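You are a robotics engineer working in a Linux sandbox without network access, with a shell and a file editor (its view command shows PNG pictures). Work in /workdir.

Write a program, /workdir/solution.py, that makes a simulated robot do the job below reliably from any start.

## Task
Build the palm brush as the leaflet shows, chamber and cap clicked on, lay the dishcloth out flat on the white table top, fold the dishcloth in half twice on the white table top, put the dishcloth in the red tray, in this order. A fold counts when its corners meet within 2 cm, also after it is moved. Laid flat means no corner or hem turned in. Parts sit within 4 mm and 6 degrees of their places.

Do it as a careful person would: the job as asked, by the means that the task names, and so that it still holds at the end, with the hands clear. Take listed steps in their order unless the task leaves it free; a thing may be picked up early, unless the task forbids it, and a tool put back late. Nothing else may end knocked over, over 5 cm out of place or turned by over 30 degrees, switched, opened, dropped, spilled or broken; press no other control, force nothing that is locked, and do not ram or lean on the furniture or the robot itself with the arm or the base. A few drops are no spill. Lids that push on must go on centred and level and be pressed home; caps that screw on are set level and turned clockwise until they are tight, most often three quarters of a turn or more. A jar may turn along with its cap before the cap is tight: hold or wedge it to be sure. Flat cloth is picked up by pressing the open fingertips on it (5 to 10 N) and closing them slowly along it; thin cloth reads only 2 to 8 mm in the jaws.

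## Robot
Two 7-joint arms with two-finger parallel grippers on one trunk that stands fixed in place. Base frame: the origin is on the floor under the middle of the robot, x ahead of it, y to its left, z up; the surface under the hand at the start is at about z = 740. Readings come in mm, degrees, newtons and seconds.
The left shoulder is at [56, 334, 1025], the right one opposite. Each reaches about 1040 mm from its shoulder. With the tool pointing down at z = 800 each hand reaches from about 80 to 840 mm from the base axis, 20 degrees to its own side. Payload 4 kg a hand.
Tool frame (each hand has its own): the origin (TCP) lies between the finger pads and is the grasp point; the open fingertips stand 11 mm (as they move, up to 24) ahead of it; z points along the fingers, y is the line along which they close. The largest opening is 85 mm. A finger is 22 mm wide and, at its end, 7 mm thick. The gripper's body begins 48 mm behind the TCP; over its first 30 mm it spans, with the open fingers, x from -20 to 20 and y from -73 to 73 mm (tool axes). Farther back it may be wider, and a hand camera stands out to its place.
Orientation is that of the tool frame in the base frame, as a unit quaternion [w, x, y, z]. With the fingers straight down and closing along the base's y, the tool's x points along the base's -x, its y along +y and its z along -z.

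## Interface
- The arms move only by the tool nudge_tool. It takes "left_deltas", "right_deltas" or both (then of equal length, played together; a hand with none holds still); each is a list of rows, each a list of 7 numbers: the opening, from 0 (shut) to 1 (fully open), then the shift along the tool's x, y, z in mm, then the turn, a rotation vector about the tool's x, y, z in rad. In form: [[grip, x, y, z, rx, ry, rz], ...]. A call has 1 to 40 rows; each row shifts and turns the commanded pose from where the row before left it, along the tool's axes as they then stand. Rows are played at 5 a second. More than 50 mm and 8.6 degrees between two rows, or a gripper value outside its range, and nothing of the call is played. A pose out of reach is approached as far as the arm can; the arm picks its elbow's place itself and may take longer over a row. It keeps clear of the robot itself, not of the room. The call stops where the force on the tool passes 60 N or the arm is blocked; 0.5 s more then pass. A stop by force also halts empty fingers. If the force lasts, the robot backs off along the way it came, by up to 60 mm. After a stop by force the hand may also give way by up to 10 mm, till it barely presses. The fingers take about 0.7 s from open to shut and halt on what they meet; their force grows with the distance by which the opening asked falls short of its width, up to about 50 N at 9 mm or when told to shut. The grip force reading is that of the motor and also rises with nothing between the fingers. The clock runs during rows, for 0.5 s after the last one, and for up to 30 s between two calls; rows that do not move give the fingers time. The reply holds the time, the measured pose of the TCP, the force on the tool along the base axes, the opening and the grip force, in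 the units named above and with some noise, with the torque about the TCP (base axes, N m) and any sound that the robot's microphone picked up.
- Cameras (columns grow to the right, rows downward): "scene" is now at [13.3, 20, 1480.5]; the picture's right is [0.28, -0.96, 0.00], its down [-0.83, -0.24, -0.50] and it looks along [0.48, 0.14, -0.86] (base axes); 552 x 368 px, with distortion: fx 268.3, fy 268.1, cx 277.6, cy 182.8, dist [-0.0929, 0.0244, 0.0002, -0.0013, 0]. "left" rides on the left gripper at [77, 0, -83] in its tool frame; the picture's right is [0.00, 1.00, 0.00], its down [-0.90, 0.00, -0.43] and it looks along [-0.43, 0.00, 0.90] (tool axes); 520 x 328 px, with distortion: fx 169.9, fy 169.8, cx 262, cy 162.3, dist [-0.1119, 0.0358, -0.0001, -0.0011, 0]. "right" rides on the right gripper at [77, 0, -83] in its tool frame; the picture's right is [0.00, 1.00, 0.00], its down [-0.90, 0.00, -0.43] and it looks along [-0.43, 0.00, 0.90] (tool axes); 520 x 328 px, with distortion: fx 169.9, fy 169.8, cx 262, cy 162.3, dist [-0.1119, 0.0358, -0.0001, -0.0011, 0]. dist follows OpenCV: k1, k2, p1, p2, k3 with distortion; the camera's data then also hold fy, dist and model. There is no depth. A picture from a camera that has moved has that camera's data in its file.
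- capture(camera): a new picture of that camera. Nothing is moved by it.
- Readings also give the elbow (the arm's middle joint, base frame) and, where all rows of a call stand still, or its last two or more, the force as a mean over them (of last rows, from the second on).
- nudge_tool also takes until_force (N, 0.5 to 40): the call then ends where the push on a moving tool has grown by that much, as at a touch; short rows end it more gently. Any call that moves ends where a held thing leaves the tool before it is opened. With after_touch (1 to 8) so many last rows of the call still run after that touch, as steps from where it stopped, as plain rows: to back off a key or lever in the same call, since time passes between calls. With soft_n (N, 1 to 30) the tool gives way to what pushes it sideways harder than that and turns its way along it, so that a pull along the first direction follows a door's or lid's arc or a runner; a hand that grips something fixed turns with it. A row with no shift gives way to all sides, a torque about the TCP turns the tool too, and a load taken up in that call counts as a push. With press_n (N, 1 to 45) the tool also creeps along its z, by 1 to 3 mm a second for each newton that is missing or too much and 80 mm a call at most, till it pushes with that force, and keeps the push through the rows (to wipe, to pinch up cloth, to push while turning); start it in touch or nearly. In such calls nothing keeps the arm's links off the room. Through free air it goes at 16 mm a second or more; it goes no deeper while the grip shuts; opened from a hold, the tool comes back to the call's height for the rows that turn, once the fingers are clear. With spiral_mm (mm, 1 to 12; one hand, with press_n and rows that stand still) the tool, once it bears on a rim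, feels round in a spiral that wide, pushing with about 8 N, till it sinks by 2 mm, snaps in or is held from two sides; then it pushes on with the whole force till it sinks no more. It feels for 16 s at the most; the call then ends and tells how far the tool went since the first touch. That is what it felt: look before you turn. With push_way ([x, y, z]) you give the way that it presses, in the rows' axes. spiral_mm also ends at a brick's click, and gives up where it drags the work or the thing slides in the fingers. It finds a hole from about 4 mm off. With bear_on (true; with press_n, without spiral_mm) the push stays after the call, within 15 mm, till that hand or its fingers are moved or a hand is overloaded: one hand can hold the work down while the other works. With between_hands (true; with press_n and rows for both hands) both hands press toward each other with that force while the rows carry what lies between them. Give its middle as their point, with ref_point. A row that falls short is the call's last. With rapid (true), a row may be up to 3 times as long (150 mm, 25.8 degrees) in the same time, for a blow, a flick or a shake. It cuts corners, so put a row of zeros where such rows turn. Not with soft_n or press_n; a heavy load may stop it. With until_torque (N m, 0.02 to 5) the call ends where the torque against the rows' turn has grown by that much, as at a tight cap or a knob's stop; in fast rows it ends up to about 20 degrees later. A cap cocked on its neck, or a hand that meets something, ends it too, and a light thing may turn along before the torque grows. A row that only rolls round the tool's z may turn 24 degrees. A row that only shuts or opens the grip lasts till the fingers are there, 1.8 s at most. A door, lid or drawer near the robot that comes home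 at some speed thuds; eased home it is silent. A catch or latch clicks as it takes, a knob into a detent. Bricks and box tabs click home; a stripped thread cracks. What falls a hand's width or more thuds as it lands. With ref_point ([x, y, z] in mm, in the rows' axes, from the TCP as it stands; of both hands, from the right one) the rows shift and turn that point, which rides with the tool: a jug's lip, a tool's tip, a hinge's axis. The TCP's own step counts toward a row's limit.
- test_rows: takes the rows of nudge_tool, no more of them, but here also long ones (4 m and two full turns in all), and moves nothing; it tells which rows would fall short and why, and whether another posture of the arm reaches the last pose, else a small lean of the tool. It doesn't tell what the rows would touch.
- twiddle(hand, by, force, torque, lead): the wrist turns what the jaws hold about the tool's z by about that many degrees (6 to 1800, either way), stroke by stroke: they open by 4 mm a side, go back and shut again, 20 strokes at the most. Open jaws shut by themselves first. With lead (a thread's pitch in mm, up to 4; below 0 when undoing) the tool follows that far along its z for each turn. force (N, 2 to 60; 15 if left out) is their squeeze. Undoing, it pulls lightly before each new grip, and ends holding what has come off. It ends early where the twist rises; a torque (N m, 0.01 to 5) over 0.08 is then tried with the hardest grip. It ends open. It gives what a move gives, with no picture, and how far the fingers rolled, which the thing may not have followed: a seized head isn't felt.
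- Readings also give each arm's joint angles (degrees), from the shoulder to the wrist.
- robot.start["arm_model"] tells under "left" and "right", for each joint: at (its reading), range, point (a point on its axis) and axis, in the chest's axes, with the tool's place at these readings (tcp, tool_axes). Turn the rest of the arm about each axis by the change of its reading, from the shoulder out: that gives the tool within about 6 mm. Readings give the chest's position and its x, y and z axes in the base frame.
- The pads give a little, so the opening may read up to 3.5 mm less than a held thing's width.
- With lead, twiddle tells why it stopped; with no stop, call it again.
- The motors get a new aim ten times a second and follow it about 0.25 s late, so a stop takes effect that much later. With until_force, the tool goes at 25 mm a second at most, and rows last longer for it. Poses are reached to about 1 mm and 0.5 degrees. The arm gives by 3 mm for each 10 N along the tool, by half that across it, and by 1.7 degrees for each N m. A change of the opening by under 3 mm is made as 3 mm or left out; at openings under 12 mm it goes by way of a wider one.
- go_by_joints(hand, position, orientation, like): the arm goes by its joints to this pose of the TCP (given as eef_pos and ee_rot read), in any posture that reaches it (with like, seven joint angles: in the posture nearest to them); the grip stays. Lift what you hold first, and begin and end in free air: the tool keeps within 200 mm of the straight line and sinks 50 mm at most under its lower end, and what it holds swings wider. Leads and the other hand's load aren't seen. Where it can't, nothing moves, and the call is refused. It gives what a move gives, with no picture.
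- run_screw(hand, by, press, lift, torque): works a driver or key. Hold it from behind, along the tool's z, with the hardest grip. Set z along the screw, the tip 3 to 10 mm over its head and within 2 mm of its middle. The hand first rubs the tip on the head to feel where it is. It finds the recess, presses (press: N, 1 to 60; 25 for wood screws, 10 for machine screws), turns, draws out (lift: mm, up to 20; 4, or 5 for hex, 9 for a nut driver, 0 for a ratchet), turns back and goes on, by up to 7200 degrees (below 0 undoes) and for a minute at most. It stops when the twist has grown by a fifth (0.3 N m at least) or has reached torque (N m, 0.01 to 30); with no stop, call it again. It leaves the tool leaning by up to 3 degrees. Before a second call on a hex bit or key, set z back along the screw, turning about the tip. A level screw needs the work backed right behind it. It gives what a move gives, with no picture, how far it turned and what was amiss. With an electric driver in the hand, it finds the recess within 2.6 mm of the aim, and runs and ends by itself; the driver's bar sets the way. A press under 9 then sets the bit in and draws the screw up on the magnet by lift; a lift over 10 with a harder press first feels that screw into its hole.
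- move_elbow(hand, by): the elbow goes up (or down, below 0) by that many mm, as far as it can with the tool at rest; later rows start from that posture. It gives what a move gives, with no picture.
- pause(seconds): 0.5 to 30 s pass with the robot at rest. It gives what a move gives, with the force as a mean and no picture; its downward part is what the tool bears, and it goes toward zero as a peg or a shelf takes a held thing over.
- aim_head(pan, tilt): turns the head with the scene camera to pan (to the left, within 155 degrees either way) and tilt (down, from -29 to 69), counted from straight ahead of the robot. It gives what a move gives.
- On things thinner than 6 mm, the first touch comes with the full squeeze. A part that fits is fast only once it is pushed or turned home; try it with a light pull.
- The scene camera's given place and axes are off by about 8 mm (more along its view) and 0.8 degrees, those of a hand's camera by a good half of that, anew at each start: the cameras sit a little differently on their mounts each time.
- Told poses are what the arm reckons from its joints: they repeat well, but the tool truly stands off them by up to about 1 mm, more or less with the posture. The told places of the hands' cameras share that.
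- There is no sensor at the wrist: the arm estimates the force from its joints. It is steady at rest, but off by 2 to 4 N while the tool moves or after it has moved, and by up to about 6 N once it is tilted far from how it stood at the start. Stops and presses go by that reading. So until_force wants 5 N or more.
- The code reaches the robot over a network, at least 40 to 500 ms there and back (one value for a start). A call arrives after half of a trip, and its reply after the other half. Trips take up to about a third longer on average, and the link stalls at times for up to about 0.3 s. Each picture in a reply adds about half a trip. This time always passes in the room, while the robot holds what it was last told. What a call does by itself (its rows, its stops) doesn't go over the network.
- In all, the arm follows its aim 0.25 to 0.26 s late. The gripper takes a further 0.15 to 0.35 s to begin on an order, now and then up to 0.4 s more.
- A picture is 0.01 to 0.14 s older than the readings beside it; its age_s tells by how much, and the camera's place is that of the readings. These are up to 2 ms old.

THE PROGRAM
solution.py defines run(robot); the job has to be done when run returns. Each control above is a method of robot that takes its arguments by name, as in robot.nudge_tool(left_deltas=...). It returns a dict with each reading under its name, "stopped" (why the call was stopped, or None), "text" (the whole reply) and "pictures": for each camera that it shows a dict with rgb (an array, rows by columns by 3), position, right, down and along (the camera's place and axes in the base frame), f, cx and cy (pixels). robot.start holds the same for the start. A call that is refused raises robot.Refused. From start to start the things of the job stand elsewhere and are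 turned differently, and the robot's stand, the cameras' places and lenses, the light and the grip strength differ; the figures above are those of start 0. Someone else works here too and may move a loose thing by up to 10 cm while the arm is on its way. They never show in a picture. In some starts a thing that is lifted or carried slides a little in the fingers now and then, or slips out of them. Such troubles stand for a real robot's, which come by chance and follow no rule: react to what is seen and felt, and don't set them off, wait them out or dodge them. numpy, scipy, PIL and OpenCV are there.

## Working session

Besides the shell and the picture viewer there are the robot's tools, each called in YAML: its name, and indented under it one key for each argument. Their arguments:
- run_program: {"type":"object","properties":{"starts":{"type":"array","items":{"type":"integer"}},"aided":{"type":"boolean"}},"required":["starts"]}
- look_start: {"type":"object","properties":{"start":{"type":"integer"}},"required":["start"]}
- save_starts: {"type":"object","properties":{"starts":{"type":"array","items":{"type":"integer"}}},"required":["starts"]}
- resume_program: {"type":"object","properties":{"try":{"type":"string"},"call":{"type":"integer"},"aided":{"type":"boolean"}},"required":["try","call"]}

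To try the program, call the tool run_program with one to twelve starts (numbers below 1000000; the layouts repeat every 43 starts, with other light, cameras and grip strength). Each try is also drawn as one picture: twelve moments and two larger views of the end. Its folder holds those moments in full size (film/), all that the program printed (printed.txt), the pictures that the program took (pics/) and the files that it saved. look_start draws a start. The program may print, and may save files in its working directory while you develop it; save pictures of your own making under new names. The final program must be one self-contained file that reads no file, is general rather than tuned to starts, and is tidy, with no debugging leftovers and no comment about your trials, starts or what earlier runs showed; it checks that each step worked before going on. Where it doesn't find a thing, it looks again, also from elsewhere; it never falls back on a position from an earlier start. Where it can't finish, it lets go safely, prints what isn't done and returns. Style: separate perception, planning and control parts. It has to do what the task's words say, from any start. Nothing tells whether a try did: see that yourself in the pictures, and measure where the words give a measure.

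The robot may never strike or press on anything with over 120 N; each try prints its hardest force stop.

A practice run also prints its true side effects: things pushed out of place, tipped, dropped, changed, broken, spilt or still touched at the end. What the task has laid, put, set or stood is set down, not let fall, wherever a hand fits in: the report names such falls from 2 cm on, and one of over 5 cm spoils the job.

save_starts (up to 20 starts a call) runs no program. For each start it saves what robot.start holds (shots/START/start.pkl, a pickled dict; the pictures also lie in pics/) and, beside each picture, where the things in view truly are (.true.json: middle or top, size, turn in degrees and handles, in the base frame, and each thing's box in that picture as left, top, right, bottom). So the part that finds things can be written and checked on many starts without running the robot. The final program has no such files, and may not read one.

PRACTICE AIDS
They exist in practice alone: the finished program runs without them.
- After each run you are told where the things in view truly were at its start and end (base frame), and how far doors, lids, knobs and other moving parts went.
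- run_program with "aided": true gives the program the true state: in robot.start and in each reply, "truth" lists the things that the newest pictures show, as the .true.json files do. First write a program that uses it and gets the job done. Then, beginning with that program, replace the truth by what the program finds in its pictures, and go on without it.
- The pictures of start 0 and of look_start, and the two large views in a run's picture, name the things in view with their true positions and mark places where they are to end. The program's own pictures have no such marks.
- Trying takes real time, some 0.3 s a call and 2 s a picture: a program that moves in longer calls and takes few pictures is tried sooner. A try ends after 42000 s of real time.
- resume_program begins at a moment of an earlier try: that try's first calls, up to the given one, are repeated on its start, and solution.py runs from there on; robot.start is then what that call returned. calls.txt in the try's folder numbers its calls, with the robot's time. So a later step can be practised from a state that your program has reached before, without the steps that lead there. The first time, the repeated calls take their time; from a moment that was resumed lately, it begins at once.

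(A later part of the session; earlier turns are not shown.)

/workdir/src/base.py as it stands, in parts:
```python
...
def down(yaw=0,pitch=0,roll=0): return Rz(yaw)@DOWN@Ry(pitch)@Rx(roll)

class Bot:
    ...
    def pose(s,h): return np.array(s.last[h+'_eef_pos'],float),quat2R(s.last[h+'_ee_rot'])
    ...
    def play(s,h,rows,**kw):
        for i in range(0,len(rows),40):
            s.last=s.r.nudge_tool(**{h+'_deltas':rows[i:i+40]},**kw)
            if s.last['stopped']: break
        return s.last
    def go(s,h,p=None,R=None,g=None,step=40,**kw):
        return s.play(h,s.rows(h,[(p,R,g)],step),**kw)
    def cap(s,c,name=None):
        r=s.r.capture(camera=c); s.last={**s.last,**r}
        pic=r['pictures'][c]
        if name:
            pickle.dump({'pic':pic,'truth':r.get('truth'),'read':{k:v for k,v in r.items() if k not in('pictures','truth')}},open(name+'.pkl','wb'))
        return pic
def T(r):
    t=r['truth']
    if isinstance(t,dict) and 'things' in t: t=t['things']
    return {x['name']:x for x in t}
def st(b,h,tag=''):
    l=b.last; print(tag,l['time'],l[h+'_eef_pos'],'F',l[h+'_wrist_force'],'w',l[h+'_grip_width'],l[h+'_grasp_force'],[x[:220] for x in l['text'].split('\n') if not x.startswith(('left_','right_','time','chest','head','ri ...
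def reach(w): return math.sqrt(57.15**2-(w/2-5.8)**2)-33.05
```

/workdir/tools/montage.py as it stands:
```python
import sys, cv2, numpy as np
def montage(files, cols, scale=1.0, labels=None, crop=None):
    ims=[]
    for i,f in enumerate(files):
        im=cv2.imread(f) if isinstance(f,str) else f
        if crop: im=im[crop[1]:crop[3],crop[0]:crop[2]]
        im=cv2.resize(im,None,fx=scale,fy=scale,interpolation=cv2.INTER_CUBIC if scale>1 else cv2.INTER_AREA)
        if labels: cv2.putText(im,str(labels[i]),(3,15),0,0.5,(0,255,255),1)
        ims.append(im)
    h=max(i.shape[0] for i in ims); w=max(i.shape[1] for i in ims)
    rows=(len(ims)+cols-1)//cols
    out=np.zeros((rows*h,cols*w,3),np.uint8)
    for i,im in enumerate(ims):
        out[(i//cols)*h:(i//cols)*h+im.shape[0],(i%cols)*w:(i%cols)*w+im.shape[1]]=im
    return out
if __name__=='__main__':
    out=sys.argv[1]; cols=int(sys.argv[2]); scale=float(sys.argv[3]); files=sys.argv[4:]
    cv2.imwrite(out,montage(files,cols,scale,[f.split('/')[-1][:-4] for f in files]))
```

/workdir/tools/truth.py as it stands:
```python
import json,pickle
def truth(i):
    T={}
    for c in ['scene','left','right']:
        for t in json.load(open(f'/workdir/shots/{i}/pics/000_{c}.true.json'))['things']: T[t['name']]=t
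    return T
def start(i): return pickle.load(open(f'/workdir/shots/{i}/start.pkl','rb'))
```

View /workdir/v/a.png

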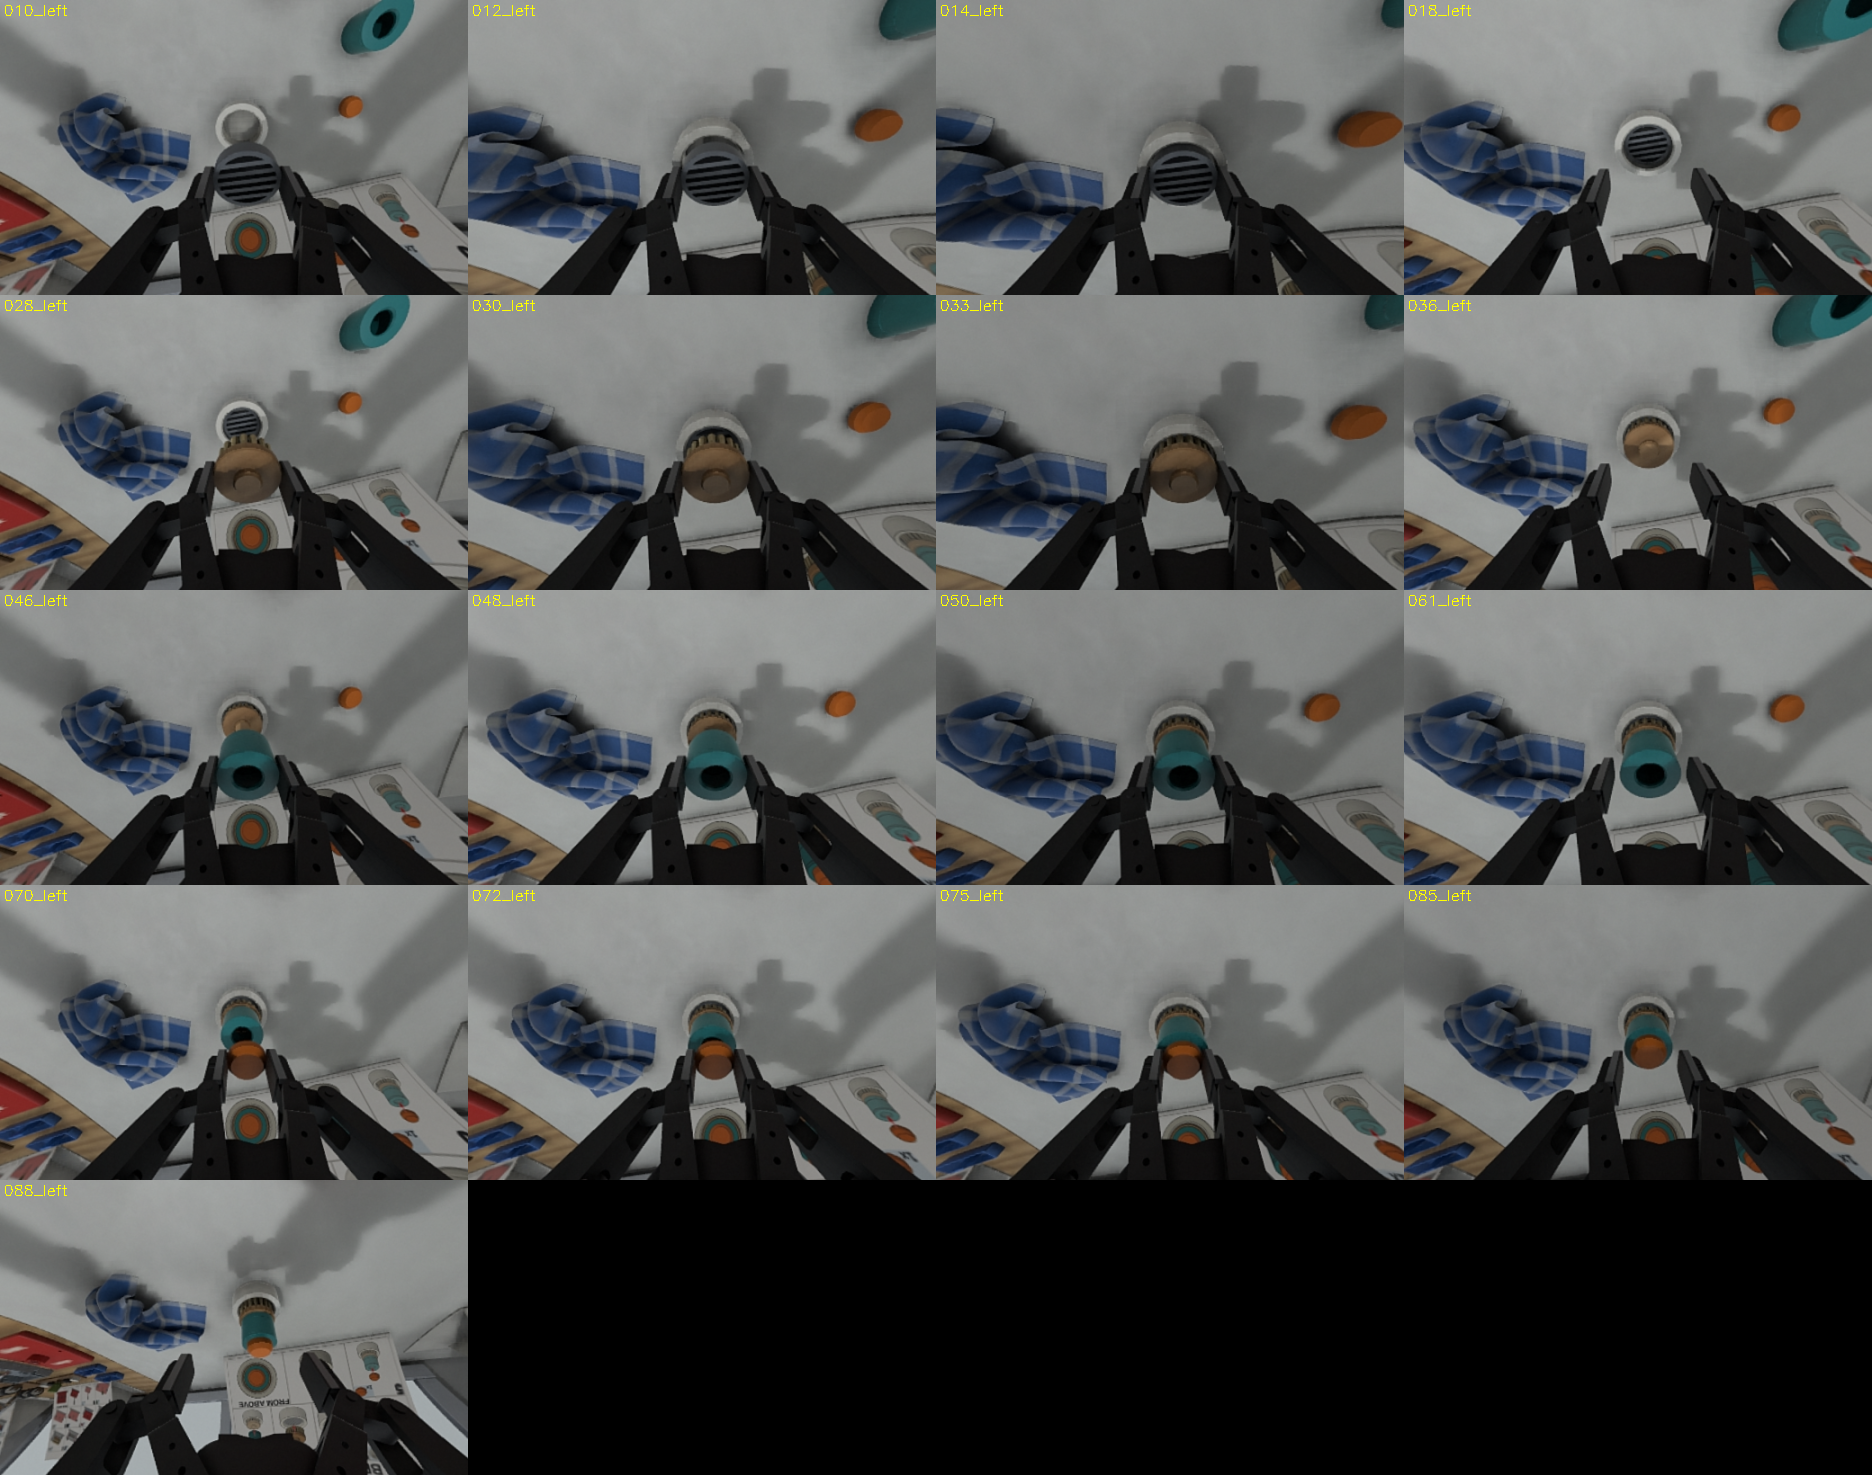

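```bash
cd /workdir
cat >> src/base.py <<'EOF'
def rows2(b,way,step=30,turn=6):
    """way: list of {hand:(p,R,g)} (optional key 'step')"""
    cur={h:b.pose(h) for h in('left','right')}
    hands=sorted({h for w in way for h in w if h!='step'})
    rows={h:[] for h in hands}
    for w in way:
        tg={}; n=1; stp=w.get('step',step)
        for h in hands:
            p,R=cur[h]; q,S,g=w.get(h,(None,None,None))
            q=p if q is None else np.array(q,float); S=R if S is None else S; g=b.grip[h] if g is None else g
            rv=Rot.from_matrix(R.T@S).as_rotvec(); tg[h]=(q,S,g,rv)
            n=max(n,int(math.ceil(max(np.linalg.norm(q-p)/stp,np.degrees(np.linalg.norm(rv))/turn))))
        for h in hands:
            p,R=cur[h]; q,S,g,rv=tg[h]; g0=b.grip[h]
            for i in range(n):
                Ri=R@Rot.from_rotvec(rv*i/n).as_matrix()
                rows[h].append([float(min(1,max(0,g0+(g-g0)*(i+1)/n)))]+list(map(float,Ri.T@(q-p)/n))+list(map(float,rv/n)))
            b.grip[h]=g; cur[h]=(q,S)
    return rows
def go2(b,way,step=30,turn=6,**kw):
    if isinstance(way,dict): way=[way]
    rows=rows2(b,way,step,turn); n=len(next(iter(rows.values())))
    for i in range(0,n,40):
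        b.last=b.r.nudge_tool(**{h+'_deltas':r[i:i+40] for h,r in rows.items()},**kw)
        x=[x[:200] for x in b.last['text'].split('\n') if 'reach' in x or 'stopped' in x or 'heard' in x]
        if x: print('  !',b.last['time'],x)
        if b.last['stopped']: break
    return b.last
def cl(b,tag=''):
    t=T(b.last).get('dishcloth')
    print('  cloth',tag,b.last['time'],t and ([[int(v) for v in c] for c in t['own_corners']],t['top_z'],t['lies_open'],{k:v for k,v in t.items() if k not in('own_corners','top_z','lies_open','corners','name','box')}))
    return t
def pinch(b,h,xy,R,w0=40,f=7,n=10,z0=790,zt=740):
    b.go(h,[xy[0],xy[1],z0],R,w0/85)
    b.go(h,[xy[0],xy[1],zt+reach(w0)-8],R,step=4,until_force=5)
    z=b.pose(h)[0][2]
    b.play(h,[[w0/85,0,0,0,0,0,0]]*2+[[w0/85*(1-(i+1)/n),0,0,0,0,0,0] for i in range(n)]+[[0,0,0,0,0,0,0]]*2,press_n=f)
    b.grip[h]=0
    st(b,h,f'pinch (tip {z-reach(w0):.1f})')
EOF
cat > src/exp4.py <<'EOF'
def run(robot):
    b=Bot(robot)
    t=T(robot.start)['dishcloth']
    c=np.array(t['own_corners'])[:,:2]; m=np.array(t['centre'][:2])
    robot.aim_head(pan=-20,tilt=52)
    g={}
    for h,k in (('right',2),('left',3)):
        d=m-c[k]; d/=np.linalg.norm(d); g[h]=c[k]+d*28
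    RR=down(-135); RL=down(-40,-12)
    go2(b,{'right':([*g['right'],880],RR,0.5),'left':([450,100,950],RL,0.5)})
    b.cap('right')
    pinch(b,'right',g['right'],RR); cl(b); b.cap('right')
    b.go('right',[*g['right'],785]); st(b,'right'); b.cap('right');cl(b)
    go2(b,{'left':([*g['left'],880],RL,0.5)}); b.cap('left')
    pinch(b,'left',g['left'],RL); cl(b); b.cap('left')
    go2(b,{'right':([*g['right'],850],None,None),'left':([*g['left'],850],None,None)}); st(b,'left');st(b,'right'); b.cap('scene'); cl(b)
    go2(b,{'right':([540,-380,1060],None,None),'left':([540,-160,1060],None,None)}); st(b,'left');st(b,'right'); b.cap('scene'); cl(b)
    for k in range(1,5):
        go2(b,{'right':([540,-380-k*5,1060],None,None),'left':([540,-160+k*5,1060],None,None)}); st(b,'left');st(b,'right'); cl(b)
        if b.last['right_wrist_force'][1]-b.last['left_wrist_force'][1]>10: break
    b.cap('scene'); b.cap('left'); b.cap('right')
EOF
cat src/base.py src/exp4.py > solution.py
```

```text
(no output)
```

run_program:
  starts: [0]
  aided: true

```text
start 0: the program ran to its end; ended at 56 s after 26 calls; force stops 0; side effects: dish cloth is still touched; picture: runs/007_start0/film.png
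truly, at the start (base frame, mm): drip dish middle [632.0, 100.0, 756.0], turned -81.0 degrees; drain grid middle [664.0, 226.0, 748.0], turned 148.0 degrees; bristle head middle [649.0, 331.0, 758.0], turned 83.0 degrees; soap chamber middle [654.0, -25.0, 759.0], turned 49.0 degrees; push cap middle [566.0, 310.0, 750.0], turned -161.0 degrees; dishcloth middle [612.0, -258.0, 759.0], its own corners [[576.0, -238.0, 741.0], [589.0, -326.0, 741.0], [721.0, -338.0, 741.0], [642.0, -118.0, 741.0]], 34% lying open; white table top top [660.0, 200.0, 740.0], turned 90.0 degrees; set tray top [409.0, 113.0, 744.0], turned -95.0 degrees; rose soap middle [420.0, 365.0, 749.0], turned -95.0 degrees; sandal soap middle [505.0, 365.0, 749.0], turned -81.0 degrees; sampler box right side middle [472.0, 464.0, 741.0], turned to -0.0 degrees (shut 90.0, open 0.0); red tray middle [409.0, 113.0, 754.0], turned -95.0 degrees; sampler box right front ear middle [382.0, 464.0, 741.0], turned to -0.0 degrees (shut 90.0, open 0.0); sampler box right back ear middle [561.0, 464.0, 741.0], turned to 0.0 degrees (shut 90.0, open 0.0); sampler box right lid wing middle [648.0, 475.0, 741.0], turned to 0.0 degrees (shut 90.0, open 0.0); sampler box middle [472.0, 570.0, 741.0], turned -90.0 degrees
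truly, at the end (base frame, mm): drip dish middle [632.0, 100.0, 756.0], turned -81.0 degrees; drain grid middle [664.0, 226.0, 748.0], turned 148.0 degrees; bristle head middle [649.0, 331.0, 758.0], turned 83.0 degrees; soap chamber middle [654.0, -25.0, 759.0], turned 49.0 degrees; push cap middle [566.0, 310.0, 750.0], turned -161.0 degrees; dishcloth middle [547.0, -266.0, 922.0], its own corners [[543.0, -125.0, 789.0], [542.0, -384.0, 771.0], [557.0, -393.0, 1025.0], [538.0, -133.0, 1021.0]], 10% lying open; white table top top [660.0, 200.0, 740.0], turned 90.0 degrees; set tray top [409.0, 113.0, 744.0], turned -95.0 degrees; sweeper cover middle [630.0, -630.0, 757.0], turned -90.0 degrees; red tray middle [409.0, 113.0, 754.0], turned -95.0 degrees; dust pan middle [755.0, -630.0, 756.0], turned -90.0 degrees
truly, parts that move: sampler box right side turns from 90 (shut) to 0 (open) degrees: -0 at the start, -0 to -0 on the way, -0 at the end; sampler box right front ear turns from 90 (shut) to 0 (open) degrees: -0 at the start, -0 to -0 on the way, -0 at the end; sampler box right back ear turns from 90 (shut) to 0 (open) degrees: 0 at the start, 0 to 0 on the way, 0 at the end; sampler box right lid wing turns from 90 (shut) to 0 (open) degrees: 0 at the start, 0 to 0 on the way, 0 at the end
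pinch (tip 741.4) 20.7 [700.6, -321.5, 765.5] F [-0.7, 0.2, 0.1] w 4.8 0.8 ['stopped in row 11 (right hand): the held thing left the tool; the commanded pose is now the measured one']
  cloth  20.7 ([[576, -238, 741], [589, -326, 741], [710, -325, 741], [641, -114, 741]], 801.0, 0.37, {'centre': [616.0, -260.0, 758.0]})
 21.8 [698.9, -321.6, 784.1] F [-0.2, -0.2, 0.6] w 1.9 39.3 []
  cloth  21.8 ([[576, -238, 741], [589, -326, 741], [717, -320, 750], [641, -114, 741]], 801.0, 0.38, {'centre': [616.0, -260.0, 759.0]})
pinch (tip 743.2) 47.8 [639.8, -146.5, 767.2] F [-0.9, 0.1, 7.0] w 2.9 12.9 []
  cloth  47.8 ([[574, -235, 741], [590, -324, 741], [717, -320, 750], [635, -128, 741]], 801.0, 0.39, {'centre': [616.0, -256.0, 758.0]})
 49.1 [633.6, -144.6, 841.6] F [-2.6, 0.0, -0.5] w 2.4 12.0 []
 49.1 [698.4, -321.3, 849.7] F [1.5, -1.1, -0.5] w 1.9 39.2 []
  cloth  49.1 ([[576, -232, 741], [586, -320, 741], [716, -320, 816], [632, -130, 807]], 846.0, 0.37, {'centre': [627.0, -250.0, 772.0]})
 51.7 [539.9, -161.4, 1060.3] F [-3.2, 0.8, -1.5] w 2.4 11.8 []
 51.7 [540.0, -381.1, 1060.1] F [-0.5, -1.2, -0.4] w 1.9 39.0 []
  cloth  51.7 ([[528, -122, 792], [510, -390, 771], [557, -379, 1025], [538, -147, 1025]], 1056.0, 0.16, {'centre': [545.0, -268.0, 917.0]})
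 52.8 [540.3, -154.8, 1060.1] F [-2.1, -0.4, -1.6] w 2.4 12.4 []
 52.8 [539.9, -384.7, 1059.9] F [-0.4, 1.4, -0.1] w 1.9 38.4 []
  cloth  52.8 ([[545, -119, 790], [542, -398, 769], [557, -383, 1025], [538, -140, 1024]], 1056.0, 0.12, {'centre': [549.0, -266.0, 918.0]})
 53.6 [540.1, -149.9, 1060.2] F [-2.3, -0.2, -1.5] w 2.9 12.2 []
 53.6 [540.0, -389.5, 1059.8] F [0.3, 1.9, 1.0] w 1.9 38.8 []
  cloth  53.6 ([[541, -119, 790], [541, -398, 768], [557, -388, 1025], [538, -136, 1023]], 1056.0, 0.12, {'centre': [547.0, -267.0, 919.0]})
 54.4 [539.1, -146.7, 1059.1] F [-2.3, -2.9, -2.2] w 2.9 13.5 []
 54.4 [540.5, -393.9, 1059.7] F [0.7, 2.3, 0.1] w 1.9 38.8 []
  cloth  54.4 ([[538, -123, 788], [546, -396, 769], [558, -392, 1025], [538, -135, 1019]], 1055.0, 0.12, {'centre': [546.0, -268.0, 920.0]})
 55.2 [538.2, -143.3, 1060.4] F [-2.5, -7.9, -1.7] w 3.1 14.2 []
 55.2 [540.0, -396.0, 1060.4] F [-0.5, 7.3, -0.8] w 1.9 39.2 []
  cloth  55.2 ([[536, -125, 788], [545, -387, 771], [557, -393, 1025], [538, -133, 1021]], 1048.0, 0.1, {'centre': [546.0, -266.0, 922.0]})
```

```bash
cd /workdir; d=runs/007_start0; cat $d/calls.txt | tr '\n' ';'; head -3 $d/printed.txt | cut -c1-200; python3 tools/montage.py v/a.png 4 0.9 $(ls $d/pics/*.png | tail -n +4)
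```

```text
1 1.5 s aim_head;2 7.3 s nudge_tool;3 7.4 s capture;4 8.6 s nudge_tool;5 10.9 s nudge_tool;6 20.7 s nudge_tool;7 20.8 s capture;8 21.8 s nudge_tool;9 21.9 s capture;10 24.7 s nudge_tool;11 24.8 s capture;12 26.2 s nudge_tool;13 28.6 s nudge_tool;14 47.8 s nudge_tool;15 47.9 s capture;16 49.1 s nudge_tool;17 49.2 s capture;18 51.7 s nudge_tool;19 51.8 s capture;20 52.8 s nudge_tool;21 53.6 s nudge_tool;22 54.4 s nudge_tool;23 55.2 s nudge_tool;24 55.3 s capture;25 55.4 s capture;26 55.5 s capture;pinch (tip 741.4) 20.7 [700.6, -321.5, 765.5] F [-0.7, 0.2, 0.1] w 4.8 0.8 ['stopped in row 11 (right hand): the held thing left the tool; the commanded pose is now the measured one']
  cloth  20.7 ([[576, -238, 741], [589, -326, 741], [710, -325, 741], [641, -114, 741]], 801.0, 0.37, {'centre': [616.0, -260.0, 758.0]})
 21.8 [698.9, -321.6, 784.1] F [-0.2, -0.2, 0.6] w 1.9 39.3 []
```

View /workdir/v/a.png

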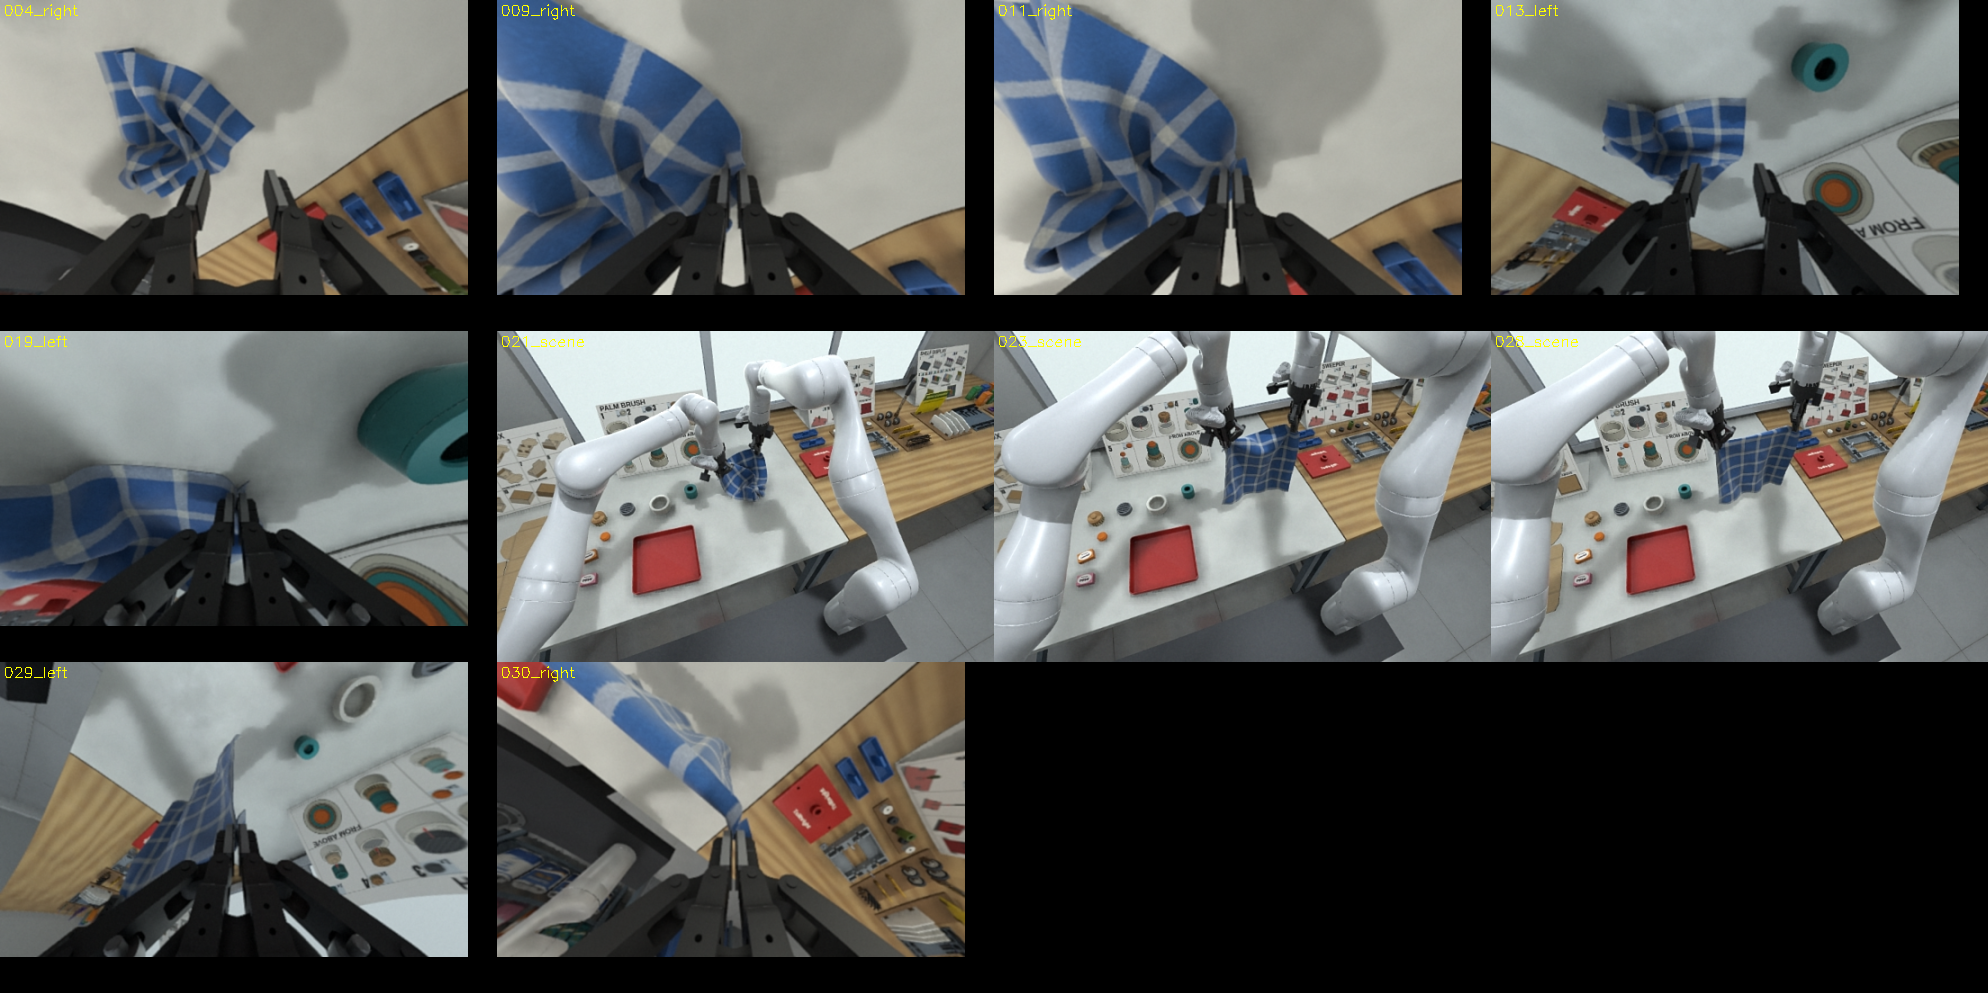

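```bash
cd /workdir; cat > src/exp5.py <<'EOF'
def run(robot):
    b=Bot(robot); b.grip={'left':0,'right':0}
    def W(x,z,s=0): return {'right':([x,-392-s,z],None,None),'left':([x,-146+s,z],None,None)}
    go2(b,W(320,1050)); cl(b)
    go2(b,[W(340,1020),W(470,890)],step=20); cl(b); b.cap('scene')
    go2(b,[W(590,780),W(610,768)],step=15); cl(b); b.cap('scene'); st(b,'left'); st(b,'right')
    b.cap('left'); b.cap('right')
    go2(b,{'left':(None,None,0.4),'right':(None,None,0.4)}); cl(b)
    b.cap('left'); b.cap('right')
    go2(b,W(620,830,10)); cl(b)
    b.cap('left'); b.cap('right')
    go2(b,{'left':([450,200,1000],down(-40),1),'right':([520,-270,1000],down(-90),1)}); cl(b)
    go2(b,{'right':([480,-270,950],down(0,20),1)}); cl(b)
    b.cap('right','flat'); b.cap('scene','flat_scene')
EOF
cat src/base.py src/exp5.py > solution.py
```

```text
(no output)
```

resume_program:
  try: "007_start0"
  call: 26
  aided: true

```text
start 0: the program ran to its end; ended at 75 s after 17 calls; force stops 0; side effects: none; picture: runs/008_start0/film.png
truly, at the start (base frame, mm): drip dish middle [632.0, 100.0, 756.0], turned -81.0 degrees; drain grid middle [664.0, 226.0, 748.0], turned 148.0 degrees; bristle head middle [649.0, 331.0, 758.0], turned 83.0 degrees; soap chamber middle [654.0, -25.0, 759.0], turned 49.0 degrees; push cap middle [566.0, 310.0, 750.0], turned -161.0 degrees; dishcloth middle [612.0, -258.0, 759.0], its own corners [[576.0, -238.0, 741.0], [589.0, -326.0, 741.0], [721.0, -338.0, 741.0], [642.0, -118.0, 741.0]], 34% lying open; white table top top [660.0, 200.0, 740.0], turned 90.0 degrees; set tray top [409.0, 113.0, 744.0], turned -95.0 degrees; rose soap middle [420.0, 365.0, 749.0], turned -95.0 degrees; sandal soap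 middle [505.0, 365.0, 749.0], turned -81.0 degrees; sampler box right side middle [472.0, 464.0, 741.0], turned to -0.0 degrees (shut 90.0, open 0.0); red tray middle [409.0, 113.0, 754.0], turned -95.0 degrees; sampler box right front ear middle [382.0, 464.0, 741.0], turned to -0.0 degrees (shut 90.0, open 0.0); sampler box right back ear middle [561.0, 464.0, 741.0], turned to 0.0 degrees (shut 90.0, open 0.0); sampler box right lid wing middle [648.0, 475.0, 741.0], turned to 0.0 degrees (shut 90.0, open 0.0); sampler box middle [472.0, 570.0, 741.0], turned -90.0 degrees
truly, at the end (base frame, mm): drip dish middle [632.0, 100.0, 756.0], turned -81.0 degrees; drain grid middle [664.0, 226.0, 748.0], turned 148.0 degrees; bristle head middle [649.0, 331.0, 758.0], turned 83.0 degrees; soap chamber middle [654.0, -25.0, 759.0], turned 49.0 degrees; push cap middle [566.0, 310.0, 750.0], turned -161.0 degrees; dishcloth middle [508.0, -265.0, 742.0], its own corners [[377.0, -106.0, 741.0], [355.0, -397.0, 741.0], [644.0, -413.0, 741.0], [628.0, -140.0, 741.0]], 93% lying open; white table top top [660.0, 200.0, 740.0], turned 90.0 degrees; set tray top [409.0, 113.0, 744.0], turned -95.0 degrees; red tray middle [409.0, 113.0, 754.0], turned -95.0 degrees; rose soap middle [420.0, 365.0, 749.0], turned -95.0 degrees; sandal soap middle [505.0, 365.0, 749.0], turned -81.0 degrees; sampler box right side middle [472.0, 464.0, 741.0], turned to -0.0 degrees (shut 90.0, open 0.0); sampler box right front ear middle [382.0, 464.0, 741.0], turned to -0.0 degrees (shut 90.0, open 0.0); sampler box right back ear middle [561.0, 464.0, 741.0], turned to 0.0 degrees (shut 90.0, open 0.0); sampler box right lid wing middle [648.0, 475.0, 741.0], turned to 0.0 degrees (shut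 90.0, open 0.0); sweeper cover middle [630.0, -630.0, 757.0], turned -90.0 degrees
truly, parts that move: sampler box right side turns from 90 (shut) to 0 (open) degrees: -0 at the start, -0 to -0 on the way, -0 at the end; sampler box right front ear turns from 90 (shut) to 0 (open) degrees: -0 at the start, -0 to -0 on the way, -0 at the end; sampler box right back ear turns from 90 (shut) to 0 (open) degrees: 0 at the start, 0 to 0 on the way, 0 at the end; sampler box right lid wing turns from 90 (shut) to 0 (open) degrees: 0 at the start, 0 to 0 on the way, 0 at the end
  cloth  57.8 ([[307, -123, 775], [293, -383, 761], [336, -392, 1014], [323, -132, 1011]], 1038.0, 0.15, {'centre': [321.0, -266.0, 911.0]})
  cloth  60.9 ([[333, -115, 741], [330, -408, 741], [487, -391, 854], [471, -133, 850]], 876.0, 0.56, {'centre': [439.0, -268.0, 783.0]})
  cloth  64.2 ([[376, -105, 741], [355, -397, 741], [631, -392, 741], [619, -135, 741]], 759.0, 0.9, {'centre': [508.0, -264.0, 742.0]})
 64.2 [610.7, -145.4, 770.9] F [-2.5, -0.4, 0.8] w 2.9 13.4 ['taken']
 64.2 [610.6, -392.3, 768.2] F [-0.8, -0.8, 1.0] w 1.9 38.7 ['taken']
  cloth  66.1 ([[377, -106, 741], [355, -397, 741], [644, -412, 741], [624, -140, 741]], 762.0, 0.92, {'centre': [507.0, -265.0, 742.0]})
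  cloth  67.5 ([[377, -106, 741], [355, -397, 741], [644, -413, 741], [628, -140, 741]], 763.0, 0.93, {'centre': [508.0, -265.0, 742.0]})
  cloth  71.4 ([[377, -106, 741], [355, -397, 741], [644, -413, 741], [628, -140, 741]], 763.0, 0.93, {'centre': [508.0, -265.0, 742.0]})
  cloth  75.2 ([[377, -106, 741], [355, -397, 741], [644, -413, 741], [628, -140, 741]], 763.0, 0.93, {'centre': [508.0, -265.0, 742.0]})
```

```bash
cd /workdir; d=runs/008_start0; cat $d/calls.txt | tail -18| tr '\n' ';'; python3 tools/montage.py v/a.png 4 0.9 $(ls $d/pics/*.png | tail -n 10)
```

```text
26 55.5 s capture;27 57.8 s nudge_tool;28 60.9 s nudge_tool;29 61.0 s capture;30 64.2 s nudge_tool;31 64.3 s capture;32 64.5 s capture;33 64.6 s capture;34 66.1 s nudge_tool;35 66.2 s capture;36 66.3 s capture;37 67.5 s nudge_tool;38 67.6 s capture;39 67.8 s capture;40 71.4 s nudge_tool;41 75.2 s nudge_tool;42 75.3 s capture;43 75.4 s capture;
```

View /workdir/v/a.png

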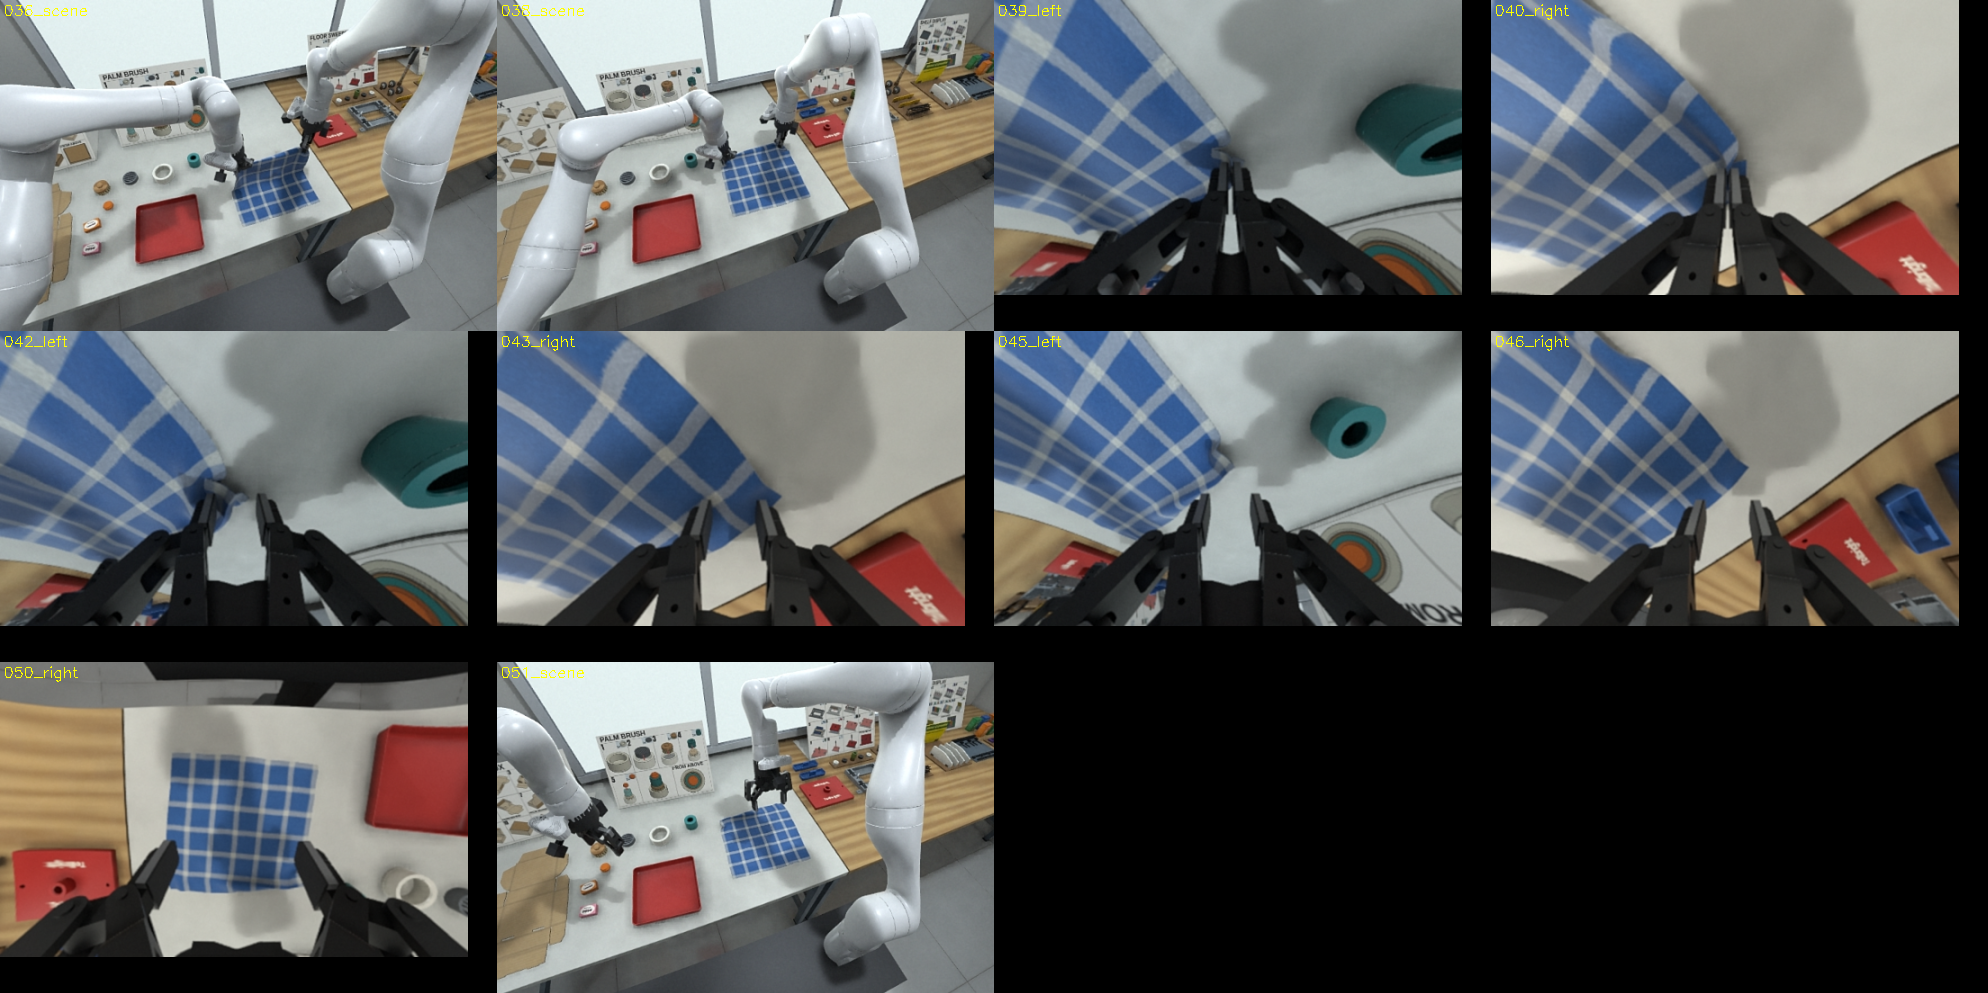

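```bash
cd /workdir
cat >> src/base.py <<'EOF'
def corners(b): return np.array(T(b.last)['dishcloth']['own_corners'])
def unit(v): v=np.array(v,float); return v/np.linalg.norm(v)
def ang(v): return math.degrees(math.atan2(v[1],v[0]))
def yaw_for(closing,lo=-180):
    """yaw in [lo,lo+180) whose closing line is along vector"""
    return (ang(closing)-90-lo)%180+lo
def wipe(b,h,xy,d,dist,R,f=3,g=0.15):
    b.go(h,[*xy,790],R,g)
    b.go(h,[*xy,757],R,step=4,until_force=5); z=b.pose(h)[0][2]
    n=int(math.ceil(dist/8)); v=R.T@np.array([d[0],d[1],0])*dist/n
    b.play(h,[[g,*map(float,v),0,0,0]]*n,press_n=f); st(b,h,f'wipe z{z:.1f}')
    p=b.pose(h)[0]; b.go(h,[p[0],p[1],800],R)
EOF
cat > src/exp6.py <<'EOF'
def run(robot):
    b=Bot(robot)
    for k,dist in ((3,45),(1,15),(2,15),(0,15)):
        c=corners(b)[:,:2]; d=unit(c[k]-c.mean(0))
        if k==3: d=unit([1,0.5])
        R=down(yaw_for(d,-150))
        b.go('right',[*(c[k]-d*10),830],R,0.15)
        wipe(b,'right',c[k]-d*12,d,dist,R); cl(b)
        if k==3: b.cap('right')
    c=corners(b)[:,:2]; m=c.mean(0)
    print([np.linalg.norm(c[i]-c[i-1]) for i in range(4)])
    go2(b,{'right':([m[0]+10,m[1],920],down(0,25),1)}); cl(b)
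    b.cap('right','flat')
EOF
cat src/base.py src/exp6.py > solution.py
```

```text
(no output)
```

resume_program:
  try: "008_start0"
  call: 43
  aided: true

```text
start 0: the program ran to its end; ended at 113 s after 23 calls; force stops 0; side effects: none; picture: runs/009_start0/film.png
truly, at the start (base frame, mm): drip dish middle [632.0, 100.0, 756.0], turned -81.0 degrees; drain grid middle [664.0, 226.0, 748.0], turned 148.0 degrees; bristle head middle [649.0, 331.0, 758.0], turned 83.0 degrees; soap chamber middle [654.0, -25.0, 759.0], turned 49.0 degrees; push cap middle [566.0, 310.0, 750.0], turned -161.0 degrees; dishcloth middle [612.0, -258.0, 759.0], its own corners [[576.0, -238.0, 741.0], [589.0, -326.0, 741.0], [721.0, -338.0, 741.0], [642.0, -118.0, 741.0]], 34% lying open; white table top top [660.0, 200.0, 740.0], turned 90.0 degrees; set tray top [409.0, 113.0, 744.0], turned -95.0 degrees; rose soap middle [420.0, 365.0, 749.0], turned -95.0 degrees; sandal soap middle [505.0, 365.0, 749.0], turned -81.0 degrees; sampler box right side middle [472.0, 464.0, 741.0], turned to -0.0 degrees (shut 90.0, open 0.0); red tray middle [409.0, 113.0, 754.0], turned -95.0 degrees; sampler box right front ear middle [382.0, 464.0, 741.0], turned to -0.0 degrees (shut 90.0, open 0.0); sampler box right back ear middle [561.0, 464.0, 741.0], turned to 0.0 degrees (shut 90.0, open 0.0); sampler box right lid wing middle [648.0, 475.0, 741.0], turned to 0.0 degrees (shut 90.0, open 0.0); sampler box middle [472.0, 570.0, 741.0], turned -90.0 degrees
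truly, at the end (base frame, mm): drip dish middle [632.0, 100.0, 756.0], turned -81.0 degrees; drain grid middle [664.0, 226.0, 748.0], turned 148.0 degrees; bristle head middle [649.0, 331.0, 758.0], turned 83.0 degrees; soap chamber middle [654.0, -25.0, 759.0], turned 49.0 degrees; push cap middle [566.0, 310.0, 750.0], turned -161.0 degrees; dishcloth middle [529.0, -249.0, 741.0], its own corners [[394.0, -88.0, 741.0], [373.0, -383.0, 741.0], [667.0, -406.0, 741.0], [663.0, -141.0, 741.0]], 97% lying open; white table top top [660.0, 200.0, 740.0], turned 90.0 degrees; set tray top [409.0, 113.0, 744.0], turned -95.0 degrees; red tray middle [409.0, 113.0, 754.0], turned -95.0 degrees; rose soap middle [420.0, 365.0, 749.0], turned -95.0 degrees; sandal soap middle [505.0, 365.0, 749.0], turned -81.0 degrees; sampler box right side middle [472.0, 464.0, 741.0], turned to -0.0 degrees (shut 90.0, open 0.0); sampler box right front ear middle [382.0, 464.0, 741.0], turned to -0.0 degrees (shut 90.0, open 0.0); sampler box right back ear middle [561.0, 464.0, 741.0], turned to 0.0 degrees (shut 90.0, open 0.0); sweeper cover middle [630.0, -630.0, 757.0], turned -90.0 degrees; sampler box right lid wing middle [648.0, 475.0, 741.0], turned to 0.0 degrees (shut 90.0, open 0.0)
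truly, parts that move: sampler box right side turns from 90 (shut) to 0 (open) degrees: -0 at the start, -0 to -0 on the way, -0 at the end; sampler box right front ear turns from 90 (shut) to 0 (open) degrees: -0 at the start, -0 to -0 on the way, -0 at the end; sampler box right back ear turns from 90 (shut) to 0 (open) degrees: 0 at the start, 0 to 0 on the way, 0 at the end; sampler box right lid wing turns from 90 (shut) to 0 (open) degrees: 0 at the start, 0 to 0 on the way, 0 at the end
wipe z766.7 83.1 [657.7, -125.2, 766.3] F [-2.5, -2.3, 3.8] w 12.7 0.7 []
  cloth  84.0 ([[408, -84, 741], [382, -375, 741], [671, -399, 741], [669, -140, 741]], 756.0, 0.94, {'centre': [538.0, -246.0, 742.0]})
wipe z766.0 91.0 [380.0, -376.8, 765.5] F [0.6, 1.2, 3.0] w 12.7 0.0 []
  cloth  92.0 ([[400, -89, 741], [372, -384, 741], [665, -403, 741], [665, -144, 741]], 757.0, 0.96, {'centre': [530.0, -252.0, 742.0]})
wipe z765.8 99.2 [667.2, -405.5, 765.5] F [-2.7, 0.5, 3.3] w 12.7 0.3 []
  cloth  100.0 ([[403, -98, 741], [379, -391, 741], [675, -415, 741], [667, -147, 741]], 755.0, 0.96, {'centre': [536.0, -258.0, 742.0]})
wipe z766.2 106.9 [401.6, -95.8, 765.8] F [1.1, -1.4, 2.7] w 12.7 0.6 []
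  cloth  107.8 ([[394, -88, 741], [373, -383, 741], [667, -406, 741], [663, -141, 741]], 757.0, 0.97, {'centre': [529.0, -249.0, 741.0]})
[np.float64(274.17147918775214), np.float64(295.7465130817268), np.float64(294.89828755013144), np.float64(265.03018695990085)]
  cloth  113.2 ([[394, -88, 741], [373, -383, 741], [667, -406, 741], [663, -141, 741]], 757.0, 0.97, {'centre': [529.0, -249.0, 741.0]})
```

```bash
cd /workdir; d=runs/009_start0; cat $d/calls.txt | tail -3| tr '\n' ';'; python3 tools/montage.py v/a.png 2 1.8 $(ls $d/pics/*.png | tail -n 2)
```

```text
64 107.8 s nudge_tool;65 113.2 s nudge_tool;66 113.2 s capture;
```

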